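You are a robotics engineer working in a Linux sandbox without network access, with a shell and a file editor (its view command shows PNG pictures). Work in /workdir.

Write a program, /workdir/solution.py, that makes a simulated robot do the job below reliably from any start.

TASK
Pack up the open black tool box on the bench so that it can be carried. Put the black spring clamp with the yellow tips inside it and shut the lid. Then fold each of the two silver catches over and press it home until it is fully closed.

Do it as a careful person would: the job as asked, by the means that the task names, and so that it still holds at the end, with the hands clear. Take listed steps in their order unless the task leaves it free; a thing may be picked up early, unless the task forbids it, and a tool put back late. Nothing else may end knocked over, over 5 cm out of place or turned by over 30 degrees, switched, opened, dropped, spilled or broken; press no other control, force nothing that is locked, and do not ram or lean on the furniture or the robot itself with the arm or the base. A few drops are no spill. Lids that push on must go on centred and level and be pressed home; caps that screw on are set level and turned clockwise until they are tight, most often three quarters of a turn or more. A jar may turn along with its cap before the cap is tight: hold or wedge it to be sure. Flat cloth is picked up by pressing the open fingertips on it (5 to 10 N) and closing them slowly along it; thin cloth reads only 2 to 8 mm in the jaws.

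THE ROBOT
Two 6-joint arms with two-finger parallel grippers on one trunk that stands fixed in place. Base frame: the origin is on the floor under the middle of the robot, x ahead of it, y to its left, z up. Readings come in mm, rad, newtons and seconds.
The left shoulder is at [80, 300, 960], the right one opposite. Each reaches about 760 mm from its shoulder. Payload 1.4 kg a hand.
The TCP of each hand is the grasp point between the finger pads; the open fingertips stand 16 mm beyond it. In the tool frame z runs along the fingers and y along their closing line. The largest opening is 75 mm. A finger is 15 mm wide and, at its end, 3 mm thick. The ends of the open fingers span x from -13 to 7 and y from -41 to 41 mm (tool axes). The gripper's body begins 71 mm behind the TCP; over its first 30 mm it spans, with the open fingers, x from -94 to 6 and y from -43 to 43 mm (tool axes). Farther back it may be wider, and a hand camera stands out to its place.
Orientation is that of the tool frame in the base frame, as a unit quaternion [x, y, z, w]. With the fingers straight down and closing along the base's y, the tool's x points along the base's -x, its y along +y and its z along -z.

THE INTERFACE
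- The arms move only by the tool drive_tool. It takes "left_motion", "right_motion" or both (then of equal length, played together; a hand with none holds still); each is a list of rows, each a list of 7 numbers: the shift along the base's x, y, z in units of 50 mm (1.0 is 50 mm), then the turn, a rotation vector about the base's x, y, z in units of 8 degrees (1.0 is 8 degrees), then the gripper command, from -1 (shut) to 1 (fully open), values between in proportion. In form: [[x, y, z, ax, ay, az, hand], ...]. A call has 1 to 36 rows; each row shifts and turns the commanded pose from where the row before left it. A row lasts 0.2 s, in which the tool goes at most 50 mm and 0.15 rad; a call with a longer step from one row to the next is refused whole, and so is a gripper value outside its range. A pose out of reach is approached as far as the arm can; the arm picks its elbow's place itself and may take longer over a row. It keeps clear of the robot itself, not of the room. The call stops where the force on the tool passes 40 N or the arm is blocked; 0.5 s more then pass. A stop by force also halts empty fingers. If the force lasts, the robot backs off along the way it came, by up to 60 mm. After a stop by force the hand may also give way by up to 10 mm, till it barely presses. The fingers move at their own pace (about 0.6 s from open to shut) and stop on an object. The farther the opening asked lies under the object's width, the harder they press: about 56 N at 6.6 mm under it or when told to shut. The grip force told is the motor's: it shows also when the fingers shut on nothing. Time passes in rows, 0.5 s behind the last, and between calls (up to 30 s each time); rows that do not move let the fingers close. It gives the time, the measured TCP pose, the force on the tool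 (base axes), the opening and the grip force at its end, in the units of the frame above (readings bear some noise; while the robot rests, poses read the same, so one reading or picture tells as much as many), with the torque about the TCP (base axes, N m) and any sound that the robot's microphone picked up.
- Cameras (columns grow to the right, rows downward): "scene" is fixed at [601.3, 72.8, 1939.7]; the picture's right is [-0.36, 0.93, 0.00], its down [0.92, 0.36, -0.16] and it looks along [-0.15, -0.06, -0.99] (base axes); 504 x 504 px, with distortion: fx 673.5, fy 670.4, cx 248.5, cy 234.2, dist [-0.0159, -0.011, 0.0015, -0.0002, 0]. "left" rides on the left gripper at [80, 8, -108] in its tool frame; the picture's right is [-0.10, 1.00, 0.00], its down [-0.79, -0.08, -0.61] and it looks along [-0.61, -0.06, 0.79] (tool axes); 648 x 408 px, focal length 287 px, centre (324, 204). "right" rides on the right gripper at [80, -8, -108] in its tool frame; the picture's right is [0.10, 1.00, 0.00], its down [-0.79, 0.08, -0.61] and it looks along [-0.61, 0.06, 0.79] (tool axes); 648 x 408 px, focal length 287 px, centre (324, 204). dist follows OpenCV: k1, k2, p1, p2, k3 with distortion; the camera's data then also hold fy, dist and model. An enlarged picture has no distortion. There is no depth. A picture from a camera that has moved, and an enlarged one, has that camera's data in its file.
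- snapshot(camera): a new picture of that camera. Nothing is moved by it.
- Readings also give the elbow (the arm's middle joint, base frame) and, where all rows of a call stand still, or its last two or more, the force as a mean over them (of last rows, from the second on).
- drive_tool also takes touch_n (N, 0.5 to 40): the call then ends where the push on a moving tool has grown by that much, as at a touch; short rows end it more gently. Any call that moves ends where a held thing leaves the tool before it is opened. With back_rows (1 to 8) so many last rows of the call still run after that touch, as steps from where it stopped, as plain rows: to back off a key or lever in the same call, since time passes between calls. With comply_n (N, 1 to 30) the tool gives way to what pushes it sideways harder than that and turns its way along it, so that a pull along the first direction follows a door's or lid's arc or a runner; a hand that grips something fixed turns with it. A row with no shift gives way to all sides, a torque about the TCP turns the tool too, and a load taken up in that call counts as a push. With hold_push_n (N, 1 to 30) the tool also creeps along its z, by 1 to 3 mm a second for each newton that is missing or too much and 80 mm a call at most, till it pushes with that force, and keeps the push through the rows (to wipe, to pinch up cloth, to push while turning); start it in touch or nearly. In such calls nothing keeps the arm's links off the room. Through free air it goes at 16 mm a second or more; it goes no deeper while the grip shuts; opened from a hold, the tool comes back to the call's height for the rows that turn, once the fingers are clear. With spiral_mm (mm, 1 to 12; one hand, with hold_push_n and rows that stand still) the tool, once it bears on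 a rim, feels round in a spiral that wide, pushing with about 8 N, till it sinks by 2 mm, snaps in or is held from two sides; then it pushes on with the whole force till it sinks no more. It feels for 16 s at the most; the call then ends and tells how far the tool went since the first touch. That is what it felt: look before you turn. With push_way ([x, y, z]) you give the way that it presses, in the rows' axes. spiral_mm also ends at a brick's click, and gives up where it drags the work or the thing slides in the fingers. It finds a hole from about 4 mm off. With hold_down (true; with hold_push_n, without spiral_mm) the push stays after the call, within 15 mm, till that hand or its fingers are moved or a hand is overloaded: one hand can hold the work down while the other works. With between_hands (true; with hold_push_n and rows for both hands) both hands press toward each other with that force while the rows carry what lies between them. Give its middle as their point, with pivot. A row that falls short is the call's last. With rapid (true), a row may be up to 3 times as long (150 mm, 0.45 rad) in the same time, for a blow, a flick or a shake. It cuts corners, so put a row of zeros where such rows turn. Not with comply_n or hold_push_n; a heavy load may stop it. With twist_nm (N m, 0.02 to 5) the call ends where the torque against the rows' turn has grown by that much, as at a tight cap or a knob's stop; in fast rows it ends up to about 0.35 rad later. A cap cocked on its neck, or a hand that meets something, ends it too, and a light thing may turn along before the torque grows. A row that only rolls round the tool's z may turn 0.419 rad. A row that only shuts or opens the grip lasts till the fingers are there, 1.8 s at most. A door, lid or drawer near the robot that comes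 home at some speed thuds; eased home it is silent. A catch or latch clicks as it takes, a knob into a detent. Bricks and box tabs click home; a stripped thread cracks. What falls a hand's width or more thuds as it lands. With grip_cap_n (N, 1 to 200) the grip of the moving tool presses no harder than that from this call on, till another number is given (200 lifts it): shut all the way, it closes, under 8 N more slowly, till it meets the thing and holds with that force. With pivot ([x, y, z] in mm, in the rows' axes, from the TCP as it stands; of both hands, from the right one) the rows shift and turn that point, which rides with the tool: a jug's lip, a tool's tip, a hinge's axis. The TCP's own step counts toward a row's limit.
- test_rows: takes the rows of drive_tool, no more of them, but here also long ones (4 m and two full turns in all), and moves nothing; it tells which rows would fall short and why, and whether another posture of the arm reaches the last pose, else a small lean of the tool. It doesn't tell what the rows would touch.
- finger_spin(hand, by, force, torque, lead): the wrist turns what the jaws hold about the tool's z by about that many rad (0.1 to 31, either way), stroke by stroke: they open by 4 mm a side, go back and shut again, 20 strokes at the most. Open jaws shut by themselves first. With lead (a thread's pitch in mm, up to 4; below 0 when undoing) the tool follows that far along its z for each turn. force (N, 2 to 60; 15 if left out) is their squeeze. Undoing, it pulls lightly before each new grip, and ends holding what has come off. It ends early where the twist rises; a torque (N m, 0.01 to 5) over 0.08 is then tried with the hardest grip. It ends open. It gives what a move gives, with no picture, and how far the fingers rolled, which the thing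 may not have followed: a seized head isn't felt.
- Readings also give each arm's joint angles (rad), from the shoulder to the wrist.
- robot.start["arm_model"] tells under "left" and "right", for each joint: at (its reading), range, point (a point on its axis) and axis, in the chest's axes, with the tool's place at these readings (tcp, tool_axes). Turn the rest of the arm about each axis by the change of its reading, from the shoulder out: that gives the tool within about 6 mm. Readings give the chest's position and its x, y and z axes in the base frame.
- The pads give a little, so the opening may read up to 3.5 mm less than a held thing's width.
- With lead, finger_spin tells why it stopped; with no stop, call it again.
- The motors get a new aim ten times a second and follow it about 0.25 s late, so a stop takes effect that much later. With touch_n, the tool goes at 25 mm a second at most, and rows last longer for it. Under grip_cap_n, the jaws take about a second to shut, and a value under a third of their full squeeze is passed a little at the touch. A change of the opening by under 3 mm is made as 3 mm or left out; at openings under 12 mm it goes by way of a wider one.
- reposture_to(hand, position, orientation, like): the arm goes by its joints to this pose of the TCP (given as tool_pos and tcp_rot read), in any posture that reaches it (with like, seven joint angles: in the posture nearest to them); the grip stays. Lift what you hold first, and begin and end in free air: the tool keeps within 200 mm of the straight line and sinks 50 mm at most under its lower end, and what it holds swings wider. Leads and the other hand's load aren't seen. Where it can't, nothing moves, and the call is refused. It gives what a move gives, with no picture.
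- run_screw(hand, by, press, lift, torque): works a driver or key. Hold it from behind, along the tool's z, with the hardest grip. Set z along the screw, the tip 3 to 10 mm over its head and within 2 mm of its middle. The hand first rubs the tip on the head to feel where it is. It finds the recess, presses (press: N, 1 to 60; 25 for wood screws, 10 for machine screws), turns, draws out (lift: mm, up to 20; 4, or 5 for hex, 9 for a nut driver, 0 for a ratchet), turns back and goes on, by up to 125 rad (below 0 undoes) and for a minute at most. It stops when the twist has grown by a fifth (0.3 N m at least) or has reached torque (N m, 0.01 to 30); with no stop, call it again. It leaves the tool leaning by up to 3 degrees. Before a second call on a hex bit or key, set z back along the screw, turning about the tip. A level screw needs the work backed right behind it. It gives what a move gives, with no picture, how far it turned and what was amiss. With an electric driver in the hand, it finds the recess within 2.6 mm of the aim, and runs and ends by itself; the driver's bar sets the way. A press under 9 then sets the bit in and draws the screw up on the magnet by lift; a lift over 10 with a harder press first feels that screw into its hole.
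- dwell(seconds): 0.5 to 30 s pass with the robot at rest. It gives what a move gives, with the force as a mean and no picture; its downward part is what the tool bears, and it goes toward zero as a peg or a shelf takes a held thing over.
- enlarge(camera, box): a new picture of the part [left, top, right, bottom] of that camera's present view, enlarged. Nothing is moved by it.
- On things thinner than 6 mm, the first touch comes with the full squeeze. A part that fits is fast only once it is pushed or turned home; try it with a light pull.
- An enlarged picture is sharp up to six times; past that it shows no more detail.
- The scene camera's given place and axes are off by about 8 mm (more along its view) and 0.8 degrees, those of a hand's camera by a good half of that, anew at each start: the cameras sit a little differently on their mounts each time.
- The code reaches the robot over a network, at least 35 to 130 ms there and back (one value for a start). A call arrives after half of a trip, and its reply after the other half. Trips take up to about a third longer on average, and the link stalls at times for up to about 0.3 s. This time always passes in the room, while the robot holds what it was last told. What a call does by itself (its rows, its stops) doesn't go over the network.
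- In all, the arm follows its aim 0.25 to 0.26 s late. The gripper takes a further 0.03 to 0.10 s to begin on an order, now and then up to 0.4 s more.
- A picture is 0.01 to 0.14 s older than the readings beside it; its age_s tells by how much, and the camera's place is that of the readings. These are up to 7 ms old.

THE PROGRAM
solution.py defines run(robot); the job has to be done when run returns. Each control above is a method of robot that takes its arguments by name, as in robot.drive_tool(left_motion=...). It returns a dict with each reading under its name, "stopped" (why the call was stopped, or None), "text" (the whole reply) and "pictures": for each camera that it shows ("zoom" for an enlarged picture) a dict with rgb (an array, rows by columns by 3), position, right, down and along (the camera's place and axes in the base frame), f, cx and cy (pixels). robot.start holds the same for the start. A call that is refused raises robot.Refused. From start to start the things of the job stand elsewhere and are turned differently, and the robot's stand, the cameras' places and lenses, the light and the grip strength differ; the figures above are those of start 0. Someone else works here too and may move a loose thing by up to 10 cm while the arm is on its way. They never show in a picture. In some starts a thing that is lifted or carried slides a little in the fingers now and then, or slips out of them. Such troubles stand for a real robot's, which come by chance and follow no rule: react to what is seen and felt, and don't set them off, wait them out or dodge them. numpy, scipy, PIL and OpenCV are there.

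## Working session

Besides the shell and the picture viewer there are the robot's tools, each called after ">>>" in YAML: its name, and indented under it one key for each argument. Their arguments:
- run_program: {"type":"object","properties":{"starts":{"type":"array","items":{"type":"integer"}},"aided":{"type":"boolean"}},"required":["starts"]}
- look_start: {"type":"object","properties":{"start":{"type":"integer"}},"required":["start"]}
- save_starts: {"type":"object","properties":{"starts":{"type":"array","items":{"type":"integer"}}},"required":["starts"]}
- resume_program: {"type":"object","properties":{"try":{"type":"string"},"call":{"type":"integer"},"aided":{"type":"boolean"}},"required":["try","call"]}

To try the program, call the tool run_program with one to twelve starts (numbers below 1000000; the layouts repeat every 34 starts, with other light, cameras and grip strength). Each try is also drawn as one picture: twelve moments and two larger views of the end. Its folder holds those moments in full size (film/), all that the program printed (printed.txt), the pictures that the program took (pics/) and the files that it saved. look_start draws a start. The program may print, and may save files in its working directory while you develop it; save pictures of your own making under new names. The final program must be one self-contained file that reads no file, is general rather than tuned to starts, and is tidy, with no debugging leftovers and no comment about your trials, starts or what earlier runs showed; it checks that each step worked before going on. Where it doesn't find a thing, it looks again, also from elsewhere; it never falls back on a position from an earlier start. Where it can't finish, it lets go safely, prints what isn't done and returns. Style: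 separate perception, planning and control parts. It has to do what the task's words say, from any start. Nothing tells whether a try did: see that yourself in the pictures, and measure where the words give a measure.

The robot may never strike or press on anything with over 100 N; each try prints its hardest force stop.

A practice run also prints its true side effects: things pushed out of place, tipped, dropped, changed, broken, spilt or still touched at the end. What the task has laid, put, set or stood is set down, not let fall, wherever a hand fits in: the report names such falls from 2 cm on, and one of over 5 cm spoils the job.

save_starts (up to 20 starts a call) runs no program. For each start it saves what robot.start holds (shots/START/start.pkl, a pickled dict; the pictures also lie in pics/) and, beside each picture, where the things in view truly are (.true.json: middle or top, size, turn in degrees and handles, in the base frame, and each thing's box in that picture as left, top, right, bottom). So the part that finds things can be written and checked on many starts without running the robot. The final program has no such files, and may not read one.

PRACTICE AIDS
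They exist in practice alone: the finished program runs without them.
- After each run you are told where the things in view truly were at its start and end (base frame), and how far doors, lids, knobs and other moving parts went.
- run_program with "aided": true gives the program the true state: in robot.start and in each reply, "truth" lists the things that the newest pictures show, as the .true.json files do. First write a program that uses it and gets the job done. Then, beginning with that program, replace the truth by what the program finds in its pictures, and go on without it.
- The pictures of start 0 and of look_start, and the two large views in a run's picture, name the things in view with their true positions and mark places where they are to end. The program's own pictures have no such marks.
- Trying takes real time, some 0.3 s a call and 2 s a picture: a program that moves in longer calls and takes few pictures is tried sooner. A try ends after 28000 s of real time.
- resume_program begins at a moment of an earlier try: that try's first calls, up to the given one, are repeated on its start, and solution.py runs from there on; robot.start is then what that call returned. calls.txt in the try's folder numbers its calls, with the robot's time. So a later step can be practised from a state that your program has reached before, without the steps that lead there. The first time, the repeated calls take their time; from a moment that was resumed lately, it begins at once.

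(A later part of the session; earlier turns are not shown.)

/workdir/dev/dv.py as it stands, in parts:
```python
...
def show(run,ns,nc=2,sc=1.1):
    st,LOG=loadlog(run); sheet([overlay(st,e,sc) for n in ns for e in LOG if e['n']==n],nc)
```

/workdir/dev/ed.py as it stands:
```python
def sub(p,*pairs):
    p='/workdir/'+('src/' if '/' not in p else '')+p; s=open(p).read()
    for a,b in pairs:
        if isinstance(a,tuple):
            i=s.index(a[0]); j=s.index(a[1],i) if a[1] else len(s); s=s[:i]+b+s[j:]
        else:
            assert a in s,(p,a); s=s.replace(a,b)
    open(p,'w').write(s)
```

>>> run_program:
  starts: [1,7,14,21]
  aided: true

```text
start 1: the program ran to its end; ended at 220 s after 125 calls; force stops 0; side effects: none; picture: runs/013_start1/film.png
truly, at the start (base frame, mm): spring clamp middle [520.0, 127.0, 872.0], turned 126.0 degrees; tool box middle [520.0, -85.0, 921.0], turned 180.0 degrees; tool box lid middle [520.0, -259.0, 1079.0], turned to 105.0 degrees (shut 0.0, open 105.0); tool box left catch middle [632.0, 55.0, 939.0], turned to 100.0 degrees (shut 0.0, open 100.0); tool box right catch middle [408.0, 55.0, 939.0], turned to 100.0 degrees (shut 0.0, open 100.0); d tuning peg middle [433.0, -365.0, 939.0], turned to 90.0 degrees (shut -180.0, open 180.0); low e tuning peg middle [433.0, -465.0, 939.0], turned to -180.0 degrees (shut -180.0, open 180.0); microfibre cloth middle [365.0, -557.0, 863.0], its own corners [[437.0, -637.0, 863.0], [444.0, -490.0, 866.0], [297.0, -480.0, 866.0], [290.0, -627.0, 864.0]], 100% lying open; g tuning peg middle [547.0, -365.0, 939.0], turned to 0.0 degrees (shut -180.0, open 180.0); b tuning peg middle [547.0, -415.0, 939.0], turned to -90.0 degrees (shut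 -180.0, open 180.0); top e tuning peg middle [547.0, -465.0, 939.0], turned to 0.0 degrees (shut -180.0, open 180.0); cork neck rest middle [490.0, -630.0, 893.0], turned 90.0 degrees; marker pen middle [680.0, 100.0, 869.0], turned 90.0 degrees
truly, at the end (base frame, mm): tool box middle [519.0, -78.0, 921.0], turned -180.0 degrees; tool box lid middle [519.0, -74.0, 1026.0], turned to -0.0 degrees (shut 0.0, open 105.0); tool box left catch middle [631.0, 35.0, 986.0], turned to 0.0 degrees (shut 0.0, open 100.0); tool box right catch middle [407.0, 35.0, 986.0], turned to 0.0 degrees (shut 0.0, open 100.0); d tuning peg middle [433.0, -365.0, 939.0], turned to 90.0 degrees (shut -180.0, open 180.0); a tuning peg middle [433.0, -415.0, 939.0], turned to -0.0 degrees (shut -180.0, open 180.0); low e tuning peg middle [433.0, -465.0, 939.0], turned to -180.0 degrees (shut -180.0, open 180.0); marker pen middle [680.0, 100.0, 869.0], turned 90.0 degrees; g tuning peg middle [547.0, -365.0, 939.0], turned to 0.0 degrees (shut -180.0, open 180.0); b tuning peg middle [547.0, -415.0, 939.0], turned to -90.0 degrees (shut -180.0, open 180.0)
truly, parts that move: tool box lid turns from 0 (shut) to 105 (open) degrees: 105 at the start, -0 to 105 on the way, -0 at the end; tool box left catch turns from 0 (shut) to 100 (open) degrees: 100 at the start, 0 to 100 on the way, 0 at the end; tool box right catch turns from 0 (shut) to 100 (open) degrees: 100 at the start, 0 to 100 on the way, 0 at the end; d tuning peg turns from -180 (shut) to 180 (open) degrees: 90 at the start, 90 to 90 on the way, 90 at the end; low e tuning peg turns from -180 (shut) to 180 (open) degrees: -180 at the start, -180 to -180 on the way, -180 at the end; g tuning peg turns from -180 (shut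) to 180 (open) degrees: 0 at the start, 0 to 0 on the way, 0 at the end; b tuning peg turns from -180 (shut) to 180 (open) degrees: -90 at the start, -90 to -90 on the way, -90 at the end; top e tuning peg turns from -180 (shut) to 180 (open) degrees: 0 at the start, 0 to 0 on the way, 0 at the end

start 7: the program ran to its end; ended at 559 s after 222 calls; force stops 0; side effects: tool box was pushed out of place; picture: runs/013_start7/film.png
truly, at the start (base frame, mm): spring clamp middle [642.0, 216.0, 872.0], turned 77.0 degrees; tool box middle [620.0, 15.0, 921.0], turned 180.0 degrees; tool box lid middle [620.0, -159.0, 1079.0], turned to 105.0 degrees (shut 0.0, open 105.0); tool box left catch middle [732.0, 155.0, 939.0], turned to 100.0 degrees (shut 0.0, open 100.0); tool box right catch middle [508.0, 155.0, 939.0], turned to 100.0 degrees (shut 0.0, open 100.0); low e tuning peg middle [533.0, -365.0, 939.0], turned to -180.0 degrees (shut -180.0, open 180.0); microfibre cloth middle [465.0, -457.0, 863.0], its own corners [[537.0, -537.0, 863.0], [544.0, -390.0, 866.0], [397.0, -380.0, 866.0], [390.0, -527.0, 864.0]], 100% lying open; top e tuning peg middle [647.0, -365.0, 939.0], turned to 0.0 degrees (shut -180.0, open 180.0); cork neck rest middle [590.0, -530.0, 893.0], turned 90.0 degrees; label printer plug middle [750.0, -130.0, 872.0], turned 90.0 degrees; marker pen middle [780.0, 200.0, 869.0], turned 90.0 degrees
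truly, at the end (base frame, mm): spring clamp middle [517.0, 40.0, 876.0], turned 130.0 degrees; tool box middle [586.0, 100.0, 921.0], turned -148.0 degrees; tool box lid middle [679.0, -47.0, 1079.0], turned to 105.0 degrees (shut 0.0, open 105.0); tool box left catch middle [606.0, 279.0, 939.0], turned to 100.0 degrees (shut 0.0, open 100.0); tool box right catch middle [416.0, 159.0, 939.0], turned to 100.0 degrees (shut 0.0, open 100.0); d tuning peg middle [533.0, -265.0, 939.0], turned to 90.0 degrees (shut -180.0, open 180.0); a tuning peg middle [533.0, -315.0, 939.0], turned to -0.0 degrees (shut -180.0, open 180.0); low e tuning peg middle [533.0, -365.0, 939.0], turned to -180.0 degrees (shut -180.0, open 180.0); g tuning peg middle [647.0, -265.0, 939.0], turned to 0.0 degrees (shut -180.0, open 180.0); microfibre cloth middle [465.0, -457.0, 863.0], its own corners [[537.0, -537.0, 863.0], [544.0, -390.0, 866.0], [397.0, -380.0, 866.0], [390.0, -527.0, 864.0]], 100% lying open; b tuning peg middle [647.0, -315.0, 939.0], turned to -90.0 degrees (shut -180.0, open 180.0)
truly, parts that move: tool box lid turns from 0 (shut) to 105 (open) degrees: 105 at the start, 1.1 to 105 on the way, 105 at the end; tool box left catch turns from 0 (shut) to 100 (open) degrees: 100 at the start, 100 to 100 on the way, 100 at the end; tool box right catch turns from 0 (shut) to 100 (open) degrees: 100 at the start, 100 to 100 on the way, 100 at the end; low e tuning peg turns from -180 (shut) to 180 (open) degrees: -180 at the start, -180 to -180 on the way, -180 at the end; top e tuning peg turns from -180 (shut) to 180 (open) degrees: 0 at the start, 0 to 0 on the way, 0 at the end; guitar low e string slides from 0 (shut) to 3 (open) mm: -0 at the start, -0 to -0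 on the way, -0 at the end; guitar a string slides from 0 (shut) to 3 (open) mm: -0 at the start, -0 to -0 on the way, -0 at the end; guitar d string slides from 0 (shut) to 3 (open) mm: -0 at the start, -0 to -0 on the way, -0 at the end
Not done: closing the near catch, closing the far catch (the left hand's camera does not find the box).

start 14: the program ran to its end; ended at 851 s after 349 calls; force stops 0; side effects: tool box was pushed out of place; picture: runs/013_start14/film.png
truly, at the start (base frame, mm): spring clamp middle [590.0, 146.0, 872.0], turned 11.0 degrees; tool box middle [620.0, -35.0, 921.0], turned 180.0 degrees; tool box lid middle [620.0, -209.0, 1079.0], turned to 105.0 degrees (shut 0.0, open 105.0); tool box left catch middle [732.0, 105.0, 939.0], turned to 100.0 degrees (shut 0.0, open 100.0); tool box right catch middle [508.0, 105.0, 939.0], turned to 100.0 degrees (shut 0.0, open 100.0); low e tuning peg middle [533.0, -415.0, 939.0], turned to -180.0 degrees (shut -180.0, open 180.0); microfibre cloth middle [465.0, -507.0, 863.0], its own corners [[537.0, -587.0, 863.0], [544.0, -440.0, 866.0], [397.0, -430.0, 866.0], [390.0, -577.0, 864.0]], 100% lying open; b tuning peg middle [647.0, -365.0, 939.0], turned to -90.0 degrees (shut -180.0, open 180.0); top e tuning peg middle [647.0, -415.0, 939.0], turned to 0.0 degrees (shut -180.0, open 180.0); cork neck rest middle [590.0, -580.0, 893.0], turned 90.0 degrees; label printer plug middle [750.0, -180.0, 872.0], turned 90.0 degrees; marker pen middle [780.0, 150.0, 869.0], turned 90.0 degrees
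truly, at the end (base frame, mm): tool box middle [564.0, -8.0, 921.0], turned -173.0 degrees; tool box lid middle [564.0, -5.0, 1026.0], turned to -0.0 degrees (shut 0.0, open 105.0); tool box left catch middle [658.0, 145.0, 939.0], turned to 100.0 degrees (shut 0.0, open 100.0); tool box right catch middle [439.0, 90.0, 986.0], turned to 0.0 degrees (shut 0.0, open 100.0); label printer plug middle [750.0, -180.0, 872.0], turned 90.0 degrees; g tuning peg middle [647.0, -315.0, 939.0], turned to 0.0 degrees (shut -180.0, open 180.0); b tuning peg middle [647.0, -365.0, 939.0], turned to -90.0 degrees (shut -180.0, open 180.0); d tuning peg middle [533.0, -315.0, 939.0], turned to 90.0 degrees (shut -180.0, open 180.0); label printer cord middle [854.0, -214.0, 869.0]; a tuning peg middle [533.0, -365.0, 939.0], turned to -0.0 degrees (shut -180.0, open 180.0); top e tuning peg middle [647.0, -415.0, 939.0], turned to 0.0 degrees (shut -180.0, open 180.0); low e tuning peg middle [533.0, -415.0, 939.0], turned to -180.0 degrees (shut -180.0, open 180.0); label printer lid middle [981.0, -280.0, 948.0], turned to -0.0 degrees (shut 0.0, open 95.0); marker pen middle [780.0, 150.0, 869.0], turned 90.0 degrees; cd mailer middle [920.0, 90.0, 875.0], turned 94.0 degrees; label printer middle [1045.0, -280.0, 901.0], turned 90.0 degrees
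truly, parts that move: tool box lid turns from 0 (shut) to 105 (open) degrees: 105 at the start, -0 to 105 on the way, -0 at the end; tool box left catch turns from 0 (shut) to 100 (open) degrees: 100 at the start, 100 to 100 on the way, 100 at the end; tool box right catch turns from 0 (shut) to 100 (open) degrees: 100 at the start, -0 to 100 on the way, 0 at the end; low e tuning peg turns from -180 (shut) to 180 (open) degrees: -180 at the start, -180 to -180 on the way, -180 at the end; b tuning peg turns from -180 (shut) to 180 (open) degrees: -90 at the start, -90 to -90 on the way, -90 at the end; top e tuning peg turns from -180 (shut) to 180 (open) degrees: 0 at the start, 0 to 0 on the way, 0 at the end; a tuning peg turns from -180 (shut) to 180 (open) degrees: -0 at the start, -0 to -0 on the way, -0 at the end; d tuning peg turns from -180 (shut) to 180 (open) degrees: 90 at the start, 90 to 90 on the way, 90 at the end
olution.py", line 1539, in _dr
    _drive(self, ways, *a, **k)
    ~~~~~~^^^^^^^^^^^^^^^^^^^^^
  File "solution.py", line 1145, in drive
    reply = self.robot.drive_tool(**{f"{arm.side}_motion": rows_for(arm, aims[arm]) for arm in aims})
  File "solution.py", line 1488, in drive_tool
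    rep = s.r.drive_tool(**k); _S["n"] += 1; _S["rep"] = rep
           ~~~~~~~~~~~~^^
Refused: row 14 steps farther than a row can; nothing moved

start 21: the program ran to its end; ended at 74 s after 56 calls; force stops 0; side effects: none; picture: runs/013_start21/film.png
truly, at the start (base frame, mm): spring clamp middle [650.0, 173.0, 872.0], turned 85.0 degrees; tool box middle [570.0, -35.0, 921.0], turned 180.0 degrees; tool box lid middle [570.0, -209.0, 1079.0], turned to 105.0 degrees (shut 0.0, open 105.0); tool box left catch middle [682.0, 105.0, 939.0], turned to 100.0 degrees (shut 0.0, open 100.0); tool box right catch middle [458.0, 105.0, 939.0], turned to 100.0 degrees (shut 0.0, open 100.0); a tuning peg middle [483.0, -365.0, 939.0], turned to -0.0 degrees (shut -180.0, open 180.0); low e tuning peg middle [483.0, -415.0, 939.0], turned to -180.0 degrees (shut -180.0, open 180.0); microfibre cloth middle [415.0, -507.0, 863.0], its own corners [[487.0, -587.0, 863.0], [494.0, -440.0, 866.0], [347.0, -430.0, 866.0], [340.0, -577.0, 864.0]], 100% lying open; b tuning peg middle [597.0, -365.0, 939.0], turned to -90.0 degrees (shut -180.0, open 180.0); top e tuning peg middle [597.0, -415.0, 939.0], turned to 0.0 degrees (shut -180.0, open 180.0); cork neck rest middle [540.0, -580.0, 893.0], turned 90.0 degrees; marker pen middle [730.0, 150.0, 869.0], turned 90.0 degrees; label printer plug middle [700.0, -180.0, 872.0], turned 90.0 degrees
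truly, at the end (base frame, mm): spring clamp middle [680.0, 162.0, 872.0], turned 82.0 degrees; tool box middle [570.0, -35.0, 921.0], turned 180.0 degrees; tool box lid middle [570.0, -209.0, 1079.0], turned to 105.0 degrees (shut 0.0, open 105.0); tool box left catch middle [682.0, 105.0, 939.0], turned to 100.0 degrees (shut 0.0, open 100.0); tool box right catch middle [458.0, 105.0, 939.0], turned to 100.0 degrees (shut 0.0, open 100.0); d tuning peg middle [483.0, -315.0, 939.0], turned to 90.0 degrees (shut -180.0, open 180.0); a tuning peg middle [483.0, -365.0, 939.0], turned to -0.0 degrees (shut -180.0, open 180.0); low e tuning peg middle [483.0, -415.0, 939.0], turned to -180.0 degrees (shut -180.0, open 180.0); marker pen middle [777.0, 151.0, 868.0], turned 91.0 degrees; g tuning peg middle [597.0, -315.0, 939.0], turned to 0.0 degrees (shut -180.0, open 180.0); b tuning peg middle [597.0, -365.0, 939.0], turned to -90.0 degrees (shut -180.0, open 180.0); microfibre cloth middle [415.0, -507.0, 863.0], its own corners [[487.0, -587.0, 863.0], [494.0, -440.0, 866.0], [347.0, -430.0, 866.0], [340.0, -577.0, 864.0]], 100% lying open
truly, parts that move: tool box lid turns from 0 (shut) to 105 (open) degrees: 105 at the start, 105 to 105 on the way, 105 at the end; tool box left catch turns from 0 (shut) to 100 (open) degrees: 100 at the start, 100 to 100 on the way, 100 at the end; tool box right catch turns from 0 (shut) to 100 (open) degrees: 100 at the start, 100 to 100 on the way, 100 at the end; a tuning peg turns from -180 (shut) to 180 (open) degrees: -0 at the start, -0 to -0 on the way, -0 at the end; low e tuning peg turns from -180 (shut) to 180 (open) degrees: -180 at the start, -180 to -180 on the way, -180 at the end; b tuning peg turns from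 -180 (shut) to 180 (open) degrees: -90 at the start, -90 to -90 on the way, -90 at the end; top e tuning peg turns from -180 (shut) to 180 (open) degrees: 0 at the start, 0 to 0 on the way, 0 at the end; d tuning peg turns from -180 (shut) to 180 (open) degrees: 90 at the start, 90 to 90 on the way, 90 at the end
Not done: putting the clamp in the box, shutting the lid, closing the near catch, closing the far catch (the clamp lies where the hand cannot take it).
```

```bash
cd /workdir
cd runs/013_start7; sed 's/"[a-z]* joints allow[^"]*",\?//g' dbg.txt | cut -c1-185 | sed -n 8,100p
```

```text
    [4] follow l at [-121.  361.  221.] err [0.7 0.5 2.2] 0.6d F [-5. -4. -5.] w 75 
  [5/p2] watch_box  -> 0.0 [(0.81, 496), (0.81, 496)]  TRUE box [620.  15.] 180.0 [105.0, 100.0, 100.0] 0.3s
  [6/p3] sight_box left -> True lid 105.0 [(0.91, 215)] hand+=[15.7  5.4  2.5 -0.2 -3.2 -1.4] TRUE box [620.  15.] 180.0 [105.0, 100.0, 100.0] 0.2s
  [7/p4] find_clamp  -> True [(0.95, 121), (0.95, 121), (0.94, 121)]  TRUE box [620.  15.] 180.0 [105.0, 100.0, 100.0] clamp err [1.  0.4 0.1] 1.8s
[7] take_clamp
[7] reach_for_clamp
    grasp site [60.  6.] lean 28 tilt 28 clamp [ 45.7 203.3   0. ] 77 litter 8
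    [8] grip l 42 -> 42.0
    [9] follow l at [ 31. 273. 104.] err [ 0.1 -0.6  3.1] 0.6d F [-6. -0. -1.] w 42 
  [10/p5] sight_clamp left -> True [(0.73, 84), (0.73, 84), (0.37, 117)] hand+=[ 0.8  0.5 -0.   0.   0.   0. ] TRUE box [620.  15.] 180.0 [105.0, 100.0, 100.0] clamp err [1.  0.4 0.5] 0
    [11] follow l at [ 39. 272.  50.] err [-0.7  2.4 -1. ] 0.7d F [-5.  1.  1.] w 42 
  [12/p6] sight_clamp left -> True [(0.67, 76), (0.34, 124), (0.33, 122)] hand+=[ 0.   0.  -0.6  0.   0.   0. ] TRUE box [620.  15.] 180.0 [105.0, 100.0, 100.0] clamp err [1.9 0.4 1.5] 
    grasp site [-63.  42.] lean -24 tilt 31 clamp [ 74.4 208.7   0. ] 64 litter 8
    [13] grip l 42 -> 42.0
    [14] follow l at [-13. 232.  76.] err [ -3.4  -1.7 -12.6] 1.8d F [ 2.  0. -2.] w 42 
    [15] follow l at [-10. 187. 110.] err [ 2.2 -0.8 11. ] 1.6d F [2. 0. 1.] w 42 
  [16/p7] sight_clamp left -> True [(0.72, 92), (0.7, 93), (0.41, 97)] hand+=[-3.4 -2.3 -2.   0.   0.   0. ] TRUE box [620.  15.] 180.0 [105.0, 100.0, 100.0] clamp err [1.9 0.4 0.9] 0.6
    [17] follow l at [ -1. 182.  63.] err [ 3.5  1.5 12.8] 1.9d F [-1. -0.  2.] w 42 
  [18/p8] sight_clamp left -> True [(0.69, 87), (0.67, 85), (0.64, 86)] hand+=[-0.1  2.6  0.3  0.   0.   0. ] TRUE box [620.  15.] 180.0 [105.0, 100.0, 100.0] clamp err [1.9 0.4 0.1] 0.
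    [19] follow l at [ -4. 183.  49.] err [-0.   0.4 -0.3] 0.2d F [-2.  0. -0.] w 42 
    [20] follow l at [  7. 171.  27.] err [2.  0.  0.7] 0.2d F [-14.   1.  -1.] w 42 touch
    [21] grip l 24 -> 24.0
    [22] follow l at [  9. 170.  27.] err [2.6 0.7 7.1] 0.5d F [4. 0. 3.] w 24 touch
    [23] grip l 0 -> 12.4
    [24] follow l at [-12. 185.  58.] err [ -2.6  -1.4 -14.2] 2.1d F [ 5. -0. -1.] w 12 
[24] lay_clamp
  [25/p9] held_pose left -> None [(0.35, 59)] hand+=[0. 0. 0. 0. 0. 0.] TRUE box [620.  15.] 180.0 [105.0, 100.0, 100.0] 0.1s
    [26] follow l at [-50. 161. 115.] err [-1.9  2.4 -1.9] 0.4d F [12.  0.  2.] w 12 
    [27] follow l at [ -8. 160. 178.] err [-0.7 -0.   9.5] 0.7d F [-10.  -2.  -4.] w 12 
    [28] follow l at [-98. -59. 209.] err [-0.3 -0.6  0.9] 0.6d F [-3.  2. -3.] w 12 
  [29/p10] held_pose left -> None [(0.41, 54)] hand+=[0. 0. 0. 0. 0. 0.] TRUE box [620.  15.] -180.0 [105.0, 100.0, 100.0] 0.1s
  [30/p11] watch_box  -> 0.0 [(0.83, 416), (0.83, 416)]  TRUE box [620.  15.] -180.0 [105.0, 100.0, 100.0] 0.3s
[30] set_clamp_down
    [31] follow l at [-94. -60.  65.] err [ 3.3 -2.2  5.9] 1.3d F [ 1. -2. -1.] w 12 
    [32] follow l at [-97. -60.  46.] err [ 0.6 -1.6  6.7] 0.8d F [ 5. -3.  2.] w 12 touch
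    [33] grip l 34 -> 34.0
    [34] follow l at [-98. -59. 209.] err [-0.6 -0.9  0.9] 0.1d F [ 7. -4.  3.] w 34 
[34] stow_clamp
[34] find_clamp
[34] take_bearings left
    [35] follow l at [-123.  358.  219.] err [-1.3 -2.1 -0.4] 0.3d F [2. 0. 1.] w 34 
  [36/p12] watch_box  -> 0.0 [(0.81, 496), (0.81, 496)]  TRUE box [620.  15.] -180.0 [105.0, 100.0, 100.0] 0.3s
  [37/p13] sight_box left -> True lid 105.0 [(0.92, 229)] hand+=[ 2.7 -1.4  1.2 -0.1  0.   0. ] TRUE box [620.  15.] -180.0 [105.0, 100.0, 100.0] 0.1s
  [38/p14] find_clamp  -> True [(0.9, 124), (0.5, 129), (0.37, 131)]  TRUE box [620.  15.] -180.0 [105.0, 100.0, 100.0] clamp err [1.5 1.4 0.1] 1.7s
[38] shut_lid
[38] take_bearings left
    [39] follow l at [-122.  361.  222.] err [0.1 1.2 2.6] 0.6d F [-1. -1. -1.] w 34 
  [40/p15] watch_box  -> 0.0 [(0.81, 496), (0.81, 496)]  TRUE box [620.  15.] -180.0 [105.0, 100.0, 100.0] 0.3s
  [41/p16] sight_box left -> True lid 105.0 [(0.72, 308), (0.92, 228), (0.92, 228)] hand+=[ 0.1  0.2 -0.1  0.  -0.2  0. ] TRUE box [620.  15.] -180.0 [105.0, 100.0, 100.0] 1.0s
[41] lower_lid
    [42] grip r 75 -> 75.2
[42] take_bearings right
    [43] follow r at [-263. -265.  256.] err [0.3 0.7 1.2] 0.5d F [ 2. -0.  1.] w 75 
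    [44] follow r at [-289. -160.  292.] err [-1.2 -2.1  1.2] 0.3d F [-0. -2. -2.] w 75 
  [45/p17] watch_box  -> 0.0 [(0.81, 496), (0.81, 496)]  TRUE box [620.  15.] -180.0 [105.0, 100.0, 100.0] 0.3s
  [46/p18] sight_box right -> True lid 105.0 [(0.75, 145)] hand+=[10.   0.6  3.6 -0.3  1.7 -2.6] TRUE box [620.  15.] -180.0 [105.0, 100.0, 100.0] 0.1s
    [47] follow r at [-255. -155.  288.] err [ 0.7 -1.  -1.1] 0.2d F [3. 0. 3.] w 75 
    [48] follow r at [-241. -177.  286.] err [-1.5  1.   0.3] 0.2d F [ 1. -1.  1.] w 75 
    [49] follow r at [-186. -178.  281.] err [-0.9  0.4 -4.8] 0.6d F [-4. -1. -1.] w 75 
    [50] follow r at [-176.   59.  177.] err [-0.4 -3.8  0.4] 1.2d F [-3. -7.  1.] w 75 touch
    [51] follow r at [-220.   57.  177.] err [10.5 -5.9  0.2] 1.8d F [ 7.  5. -0.] w 75 touch
[51] shut_lid
[51] take_bearings left
    [52] follow l at [-123.  361.  220.] err [-1.2  0.7  1. ] 0.2d F [4. 2. 4.] w 34 
  [53/p19] watch_box  -> 29.95324104880022 [(0.78, 312), (0.78, 312)]  TRUE box [598.  19.] -178.0 [3.2, 100.0, 100.0] 0.3s
  [54/p20] sight_box left -> True lid 4.0 [(0.89, 236), (0.68, 294), (0.85, 231)] hand+=[-2.5 -3.1  3.4  0.7  0.   0.5] TRUE box [598.  19.] -178.0 [3.2, 100.0, 100.0] 1.1s
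[54] come_up_to left
    [55] grip l 0 -> 0.0
    [56] follow l at [-102.   83.  248.] err [ 2.  -0.5  2.3] 0.7d F [-4.  2. -1.] w 0 
    [57] follow l at [-104.   84.  210.] err [ 0.   0.1 -5.6] 0.8d F [7. 0. 4.] w 0 
    [58] follow l at [-104.   83.  215.] err [ 0.3 -0.3 -0.1] 0.2d F [-3.  2. -4.] w 0 
    press axes [ 29. -54. -79.]
     [59] press l [-101.4   77.8  200.7] F [2. 0. 2.] off 3
     [60] press l [-102.9   78.5  194.6] F [-2.  0.  0.] off 10
     [61] press l [-102.7   78.9  193.8] F [3. 1. 7.] off 23
     [62] press l [-102.9   79.   192.8] F [ 1.  1. 10.] off 36
     [63] press l [-102.5   79.   192.2] F [-4.  2.  9.] off 49
     [64] press l [-102.4   78.6  191.6] F [-4.  3. 13.] off 62
     [65] press l [-102.6   78.8  190.9] F [-2.  3. 16.] off 74
     [66] press l [-102.4   78.8  190.1] F [-7.  5. 16.] off 87
     [67] press l [-103.    79.   188.3] F [-5.  5. 20.] off 98
     [68] press l [-102.8   78.8  182.7] F [-5.  5. 22.] off 105
     [69] press l [-102.8   78.9  181.5] F [-8.  6. 24.] off 117
     [70] press l [-102.8   78.7  181. ] F [-6.  7. 27.] off 129
   !! call 71 stopped in row 4 (left hand): the arm was blocked (hand on something outside); the commanded pose is now the measured one [ 'stops so far: 1', 'stopped in row 4 (left hand
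  raised in shut_lid: Mishap('a move was cut short (stopped in row 4 (left hand): the arm was blocked (hand on something outside); the commanded pose is now the measured one)')
[71] draw_back
    [72] follow l at [-121.  112.  238.] err [-1.1 -0.7 -7.1] 2.0d F [-0. -1. -1.] w 0 touch
    [73] follow r at [-227.   53.  177.] err [ 17.1  -7.8 -11.8] 3.6d F [ 5.  2. -4.] w 75 touch
[73] shut_lid
[73] take_bearings left
    [74] follow l at [-140.  339.  232.] err [ 0.6  1.  -7.7] 3.0d F [4. 1. 2.] w 0 
  [75/p21] watch_box  -> 29.75511140106022 [(0.74, 303), (0.74, 303)]  TRUE box [577.  17.] -175.0 [1.8, 100.0, 100.0] 0.4s
```

View /workdir/runs/013_start7/film.png

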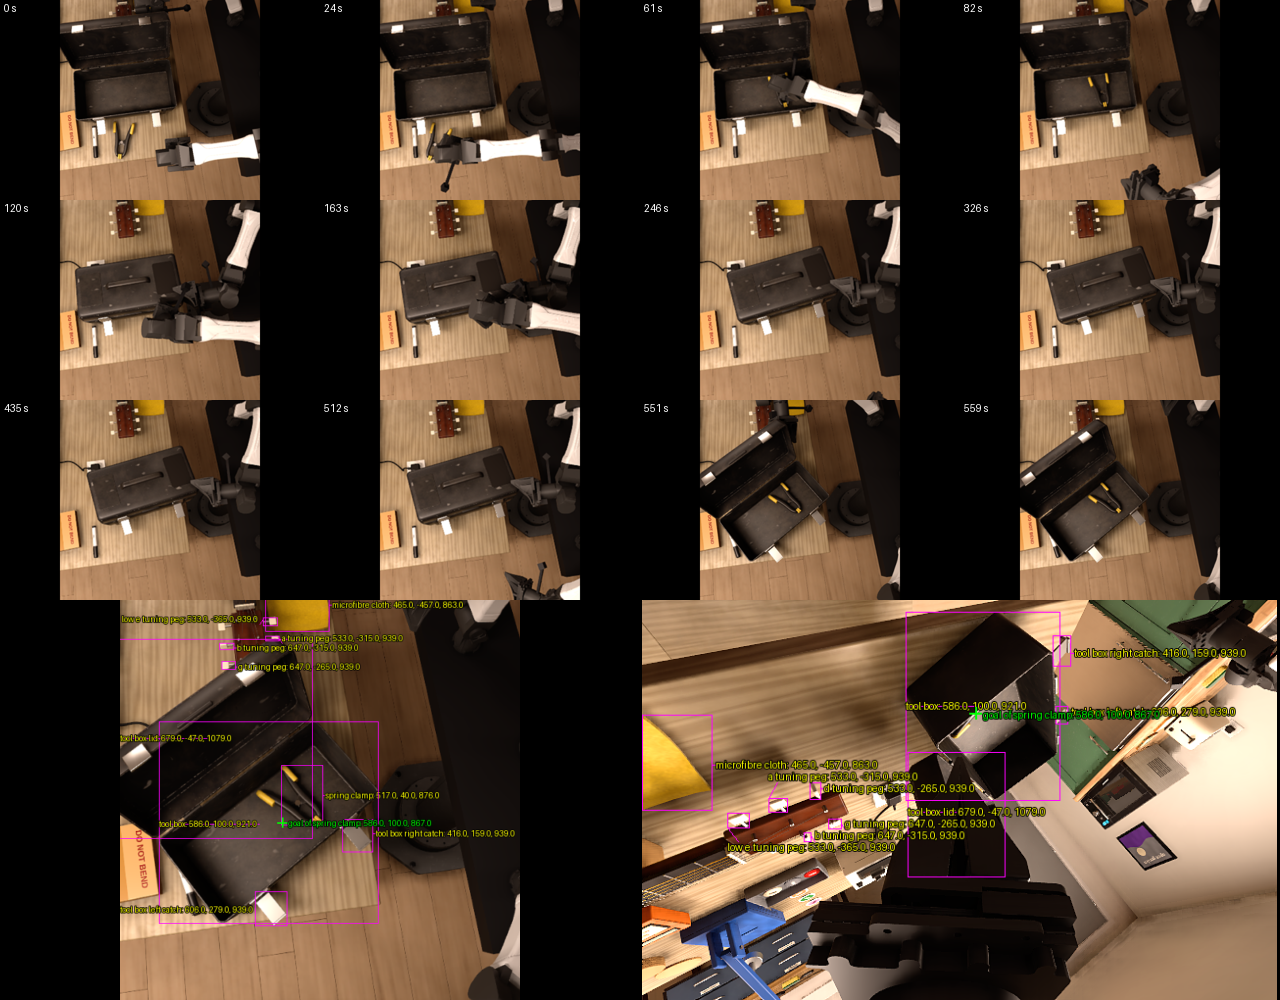

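```bash
cd /workdir; ls; wc -l src/*.py
```

```text
build.sh
dev
pics
runs
shots
solution.py
src
start0
tab.py
  105 src/p0_geometry.py
   50 src/p1_shapes.py
  254 src/p2_vision.py
  111 src/p3_finding.py
  108 src/p3b_eyes.py
  254 src/p4_planning.py
  220 src/p5_moves.py
  110 src/p6_control.py
  262 src/p7_task.py
 1474 total
```

```bash
cd /workdir; cat src/p7_task.py
```

```text
# =================================================================================== task

# Where each hand looks at the box from: the point looked at, the distance and the way, in the box frame.
LOOKOUTS = {"left": (((0, 100, 80), 450, (0.3, -1, -0.6)), ((0, 100, 80), 430, (0.7, -0.7, -0.9))),
            "right": (((-60, -80, 130), 430, (1, 0.3, -0.7)), ((-60, -60, 130), 430, (0.7, 0.7, -0.8)))}
SEARCH_PLACES = ((-110, 190, 0), (110, 190, 0), (0, 0, 0), (-260, 60, 0), (260, 60, 0))
LID_ANGLES = (0.0, 4.0, 8.0, 15.0, 70.0, 85.0, LID_OPEN)
LID_SPOT = (-100.0, LID_DEPTH - 22, LID_HEIGHT)
CATCH_SPOT, BRACE_SPOT = (CATCH_HINGE[0] + 15, 142.0), (LID_HINGE[1], 150.0)
STAND_OFF = 12.0
TRIES = 3


class Packer:
    """The steps of the job. Each tells whether it is known to be done, and is repeated until it is."""

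    def __init__(self, robot):
        self.left, self.right = Arm(robot.start, "left"), Arm(robot.start, "right")
        self.room = Room((self.left, self.right))
        self.eyes, self.rig = Eyes(robot, self.room), Rig(robot, self.room)
        self.grasp, self.lid_is_home = None, False

    def persist(self, step, rounds):
        """Repeats a step until it is done; gives None then, or else what stood in the way."""
        trouble = "it did not take"
        for _ in range(rounds):
            try:
                if step():
                    return None
            except Mishap as mishap:
                trouble = str(mishap)
                with suppress(Mishap):
                    self.draw_back()
        return trouble

    def draw_back(self):
        """Draws a hand that is at work on something back along its fingers."""
        if self.left.opening < 5:
            self.left.load = NO_BALLS
        for arm in self.room.arms if self.room.box else ():
            way = straight(arm, arm.pose @ Pose(-50 * Z))
            way = way[np.cumprod(arm.kinematics.margin(way) > 0.02) > 0]
            gaps = self.room.clearance(arm, np.array([arm.angles, *way]), without=("lid",))
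            if len(way) and self.room.clearance(arm, arm.angles) < TRAVEL_CLEARANCE and gaps.min() > min(gaps[0], 8) - 3:
                self.rig.follow(arm, way, 12, touching=True)

    def go_to_lookout(self, arm, number=0):
        target, distance, way = LOOKOUTS[arm.side][number]
        self.rig.travel(arm, plan_look(self.room, arm, self.room.box.at(target), distance, self.room.box.R @ way))

    def take_bearings(self, arm, lids=()):
        """Brings a hand to where it sees the whole box, and sets it right by what it sees."""
        for number in range(len(LOOKOUTS[arm.side])):
            self.go_to_lookout(arm, number)
            self.eyes.watch_box()
            if self.eyes.sight_box(arm, 15, lids):
                return
        raise Mishap(f"the {arm.side} hand's camera does not find the box")

    def survey(self):
        """Lifts the hands off the bench and finds the box."""
        found = self.eyes.find_box()
        for arm in self.room.arms:
            self.rig.follow(arm, plan_lift(arm), 25)
        return found

    # ------------------------------------------------------------------------------ the clamp

    def stow_clamp(self):
        if not len(self.left.load):
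            self.find_clamp()
            if self.room.is_in_box(self.room.clamp.p):
                self.room.clamp = None
                return True
            self.take_clamp()
        self.lay_clamp()
        return False

    def find_clamp(self):
        """Looks for the clamp from above, then with the hand's camera from one place after another."""
        arm, room = self.left, self.room
        self.take_bearings(arm)
        if self.eyes.find_clamp() or self.eyes.find_clamp(arm):
            return
        for place in SEARCH_PLACES:
            with suppress(Mishap):
                self.rig.travel(arm, plan_look(room, arm, room.box.at(place), 340, -Z))
                if self.eyes.find_clamp(arm):
                    return
        raise Mishap("the clamp is not to be seen")

    def grasp_still_suits(self):
        """Looks at the clamp from where the hand is, and lets the grasp follow it if it has only shifted a little."""
        before = self.room.clamp
        if not self.eyes.sight_clamp(self.left):
            raise Mishap("the clamp is no longer where it was")
        self.grasp.move(self.room.clamp @ before.inverse())
        return before.distance_to(self.room.clamp, 80) < 10

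    def reach_for_clamp(self):
        """Brings the open fingers to just above the clamp."""
        arm, rig = self.left, self.rig
        for _ in range(TRIES):
            self.grasp = plan_grasp(self.room, arm)
            rig.set_grip(arm, self.grasp.opening)
            rig.travel(arm, self.grasp.way_in(arm)[0])
            if self.grasp_still_suits():
                rig.follow(arm, self.grasp.way_in(arm)[1:3], 12)
                if self.grasp_still_suits():
                    return
        raise Mishap("the clamp does not stay in its place")

    def take_clamp(self):
        """Grips the clamp and lifts it a little."""
        self.reach_for_clamp()
        arm, rig, grasp = self.left, self.rig, self.grasp
        way_in = grasp.way_in(arm)
        rig.settle(arm, way_in[2])
        rig.follow(arm, way_in[3:], 8, touching=True)
        rig.set_grip(arm, grasp.width + 8)
        rig.follow(arm, straight(arm, grasp.snug.shifted(-3 * Z)), 5, touching=True)
        rig.set_grip(arm, 0)
        if not grasp.width - 9 < arm.opening < grasp.width + 7:
            rig.set_grip(arm, grasp.opening)
            rig.follow(arm, way_in[::-1], 12)
            raise Mishap("the fingers did not close on the clamp as planned")
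        self.room.clamp, arm.load = None, place_balls(grasp.held, clamp_balls())
        rig.follow(arm, way_in[3:0:-1], 8)

    def check_hold(self):
        """Sees how the clamp sits in the hand; tells by how much it has slid."""
        arm, grasp, before = self.left, self.grasp, self.grasp.held
        if arm.opening < 5:
            raise Mishap("the clamp slipped out of the fingers")
        grasp.held = self.eyes.held_pose(arm, before) or before
        arm.load = place_balls(grasp.held, clamp_balls())
        return before.distance_to(grasp.held, 80)

    def lay_clamp(self):
        """Carries the clamp over the box and lays it on the floor, or puts it back if it is held too badly."""
        self.check_hold()
        for _ in range(TRIES):
            laying = plan_laying(self.room, self.left, self.grasp.held, self.grasp.width)
            if laying is None:
                return self.put_clamp_back()
            self.rig.travel(self.left, laying.way_in[0])
            if self.check_hold() < 8 and self.eyes.watch_box() == 0:
                return self.set_clamp_down(laying.pose, laying.way_in)
        raise Mishap("the clamp keeps sliding in the fingers")

    def put_clamp_back(self):
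        arm, pose = self.left, self.grasp.snug
        balls = place_balls(pose, arm.load)
        pose = pose.shifted(max(0, BENCH_HEIGHT + CLAMP_LEVEL - balls[:, 2].min()) * Z)
        way_in = np.array([raised(arm, pose @ Pose(-back * Z), 0) for back in (45, 30, 15)])
        self.rig.travel(arm, way_in[0])
        self.set_clamp_down(pose, way_in)

    def set_clamp_down(self, pose, way_in):
        arm, rig = self.left, self.rig
        rig.follow(arm, way_in[1:], 15)
        rig.lower(arm, pose)
        rig.set_grip(arm, min(arm.opening + 22, FULL_OPENING))
        arm.load = NO_BALLS
        rig.follow(arm, way_in[::-1], 15)

    # ------------------------------------------------------------------ the lid and the catches

    def shut_lid(self):
        self.take_bearings(self.left, LID_ANGLES)
        if self.room.lid == 0 and self.lid_is_home:
            return True
        clicks = self.rig.clicks
        if self.room.lid > 45:
            self.lower_lid()
            self.lid_is_home = self.rig.clicks > clicks
        else:
            self.come_up_to(self.left, lid_pose(self.room.box, self.room.lid).at(LID_SPOT), -Z)
            self.press({self.left: -Z})
            self.lid_is_home = True
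        return False

    def lower_lid(self):
        """Takes the lid's end between the open fingers and brings it down on the box."""
        arm, rig = self.right, self.rig
        rig.set_grip(arm, FULL_OPENING)
        self.take_bearings(arm)
        poses = plan_straddle(self.room, arm)
        rig.travel(arm, arm.angles_for(poses[0]))
        rig.settle(arm, arm.angles_for(poses[0]))
        rig.follow(arm, straight(arm, poses[1]), 10)
        rig.follow(arm, [arm.angles_for(pose) for pose in poses[2:-1]], 22, touching=True)
        self.room.lid = 0.0
        rig.follow(arm, straight(arm, poses[-1]), 8, touching=True)

    def come_up_to(self, arm, spot, way):
        """Brings the shut fingertips to stand off a spot that they are to press along `way`."""
        start = spot - 3.5 * STAND_OFF * way
        axes = plan_touch(self.room, arm, [(start, ()), (spot, ())], way)
        self.rig.set_grip(arm, 0)
        self.rig.travel(arm, arm.angles_for(tip_at(start, axes)))
        self.stand_off(arm, spot, way, axes)

    def stand_off(self, arm, spot, way, axes):
        pose = tip_at(spot - STAND_OFF * way, axes)
        self.rig.follow(arm, straight(arm, pose), 10)
        self.rig.settle(arm, arm.angles_for(pose))

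    def press(self, ways):
        """Presses from where the fingertips stand off, and backs away."""
        ends = {arm: arm.pose.shifted(-2.5 * STAND_OFF * way) for arm, way in ways.items()}
        self.rig.press(ways)
        for arm, end in ends.items():
            self.rig.follow(arm, straight(arm, end), 15)

    def close_catch(self, index):
        """Folds a catch over with the left hand and presses it home, while the right hand backs the box."""
        arm, rig, room = self.left, self.rig, self.room
        self.take_bearings(arm)
        place, inward, clicks = CATCH_PLACES[index], -room.box.R[:, 1], rig.clicks
        spot, path, own = room.box.at((place, *CATCH_SPOT)), fold_path(room, index), (f"catch {index}",)
        stages = [(tip, ()) for tip in path[:3]] + [(tip, own) for tip in (*path[3::2], spot)]
        axes = plan_touch(room, arm, stages, inward)
        rig.set_grip(arm, 0)
        rig.travel(arm, arm.angles_for(tip_at(path[0], axes)))
        self.eyes.sight_box(arm, 5)
        rig.follow(arm, arm.angles_for(tip_at(path[:3], axes)), 10)
        rig.follow(arm, arm.angles_for(tip_at(path[3:], axes)), 10, touching=True)
        self.stand_off(arm, spot, inward, axes)
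        if rig.clicks == clicks:
            self.come_up_to(self.right, room.box.at((place, *BRACE_SPOT)), -inward)
            self.press({arm: inward, self.right: -inward})
        if rig.clicks > clicks:
            room.catches[index] = 0.0
        return rig.clicks > clicks

    def stand_clear(self):
        """Sets down what is still held, and takes both hands away from the box."""
        if len(self.left.load):
            self.put_clamp_back()
        for arm in self.room.arms if self.room.box else ():
            self.go_to_lookout(arm)
        return True


def run(robot):
    packer = Packer(robot)
    steps = [("finding the tool box", packer.survey, TRIES),
             ("putting the clamp in the box", packer.stow_clamp, 3 * TRIES),
             ("shutting the lid", packer.shut_lid, 2 * TRIES),
             ("closing the near catch", partial(packer.close_catch, 0), TRIES),
             ("closing the far catch", partial(packer.close_catch, 1), TRIES)]
    for number, (_, step, rounds) in enumerate(steps):
        trouble = packer.persist(step, rounds)
        if trouble:
            print(f"Not done: {', '.join(name for name, _, _ in steps[number:])} ({trouble}).")
            break
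    trouble = packer.persist(packer.stand_clear, TRIES)
    if trouble:
        print(f"Not done: taking the hands away ({trouble}).")
```

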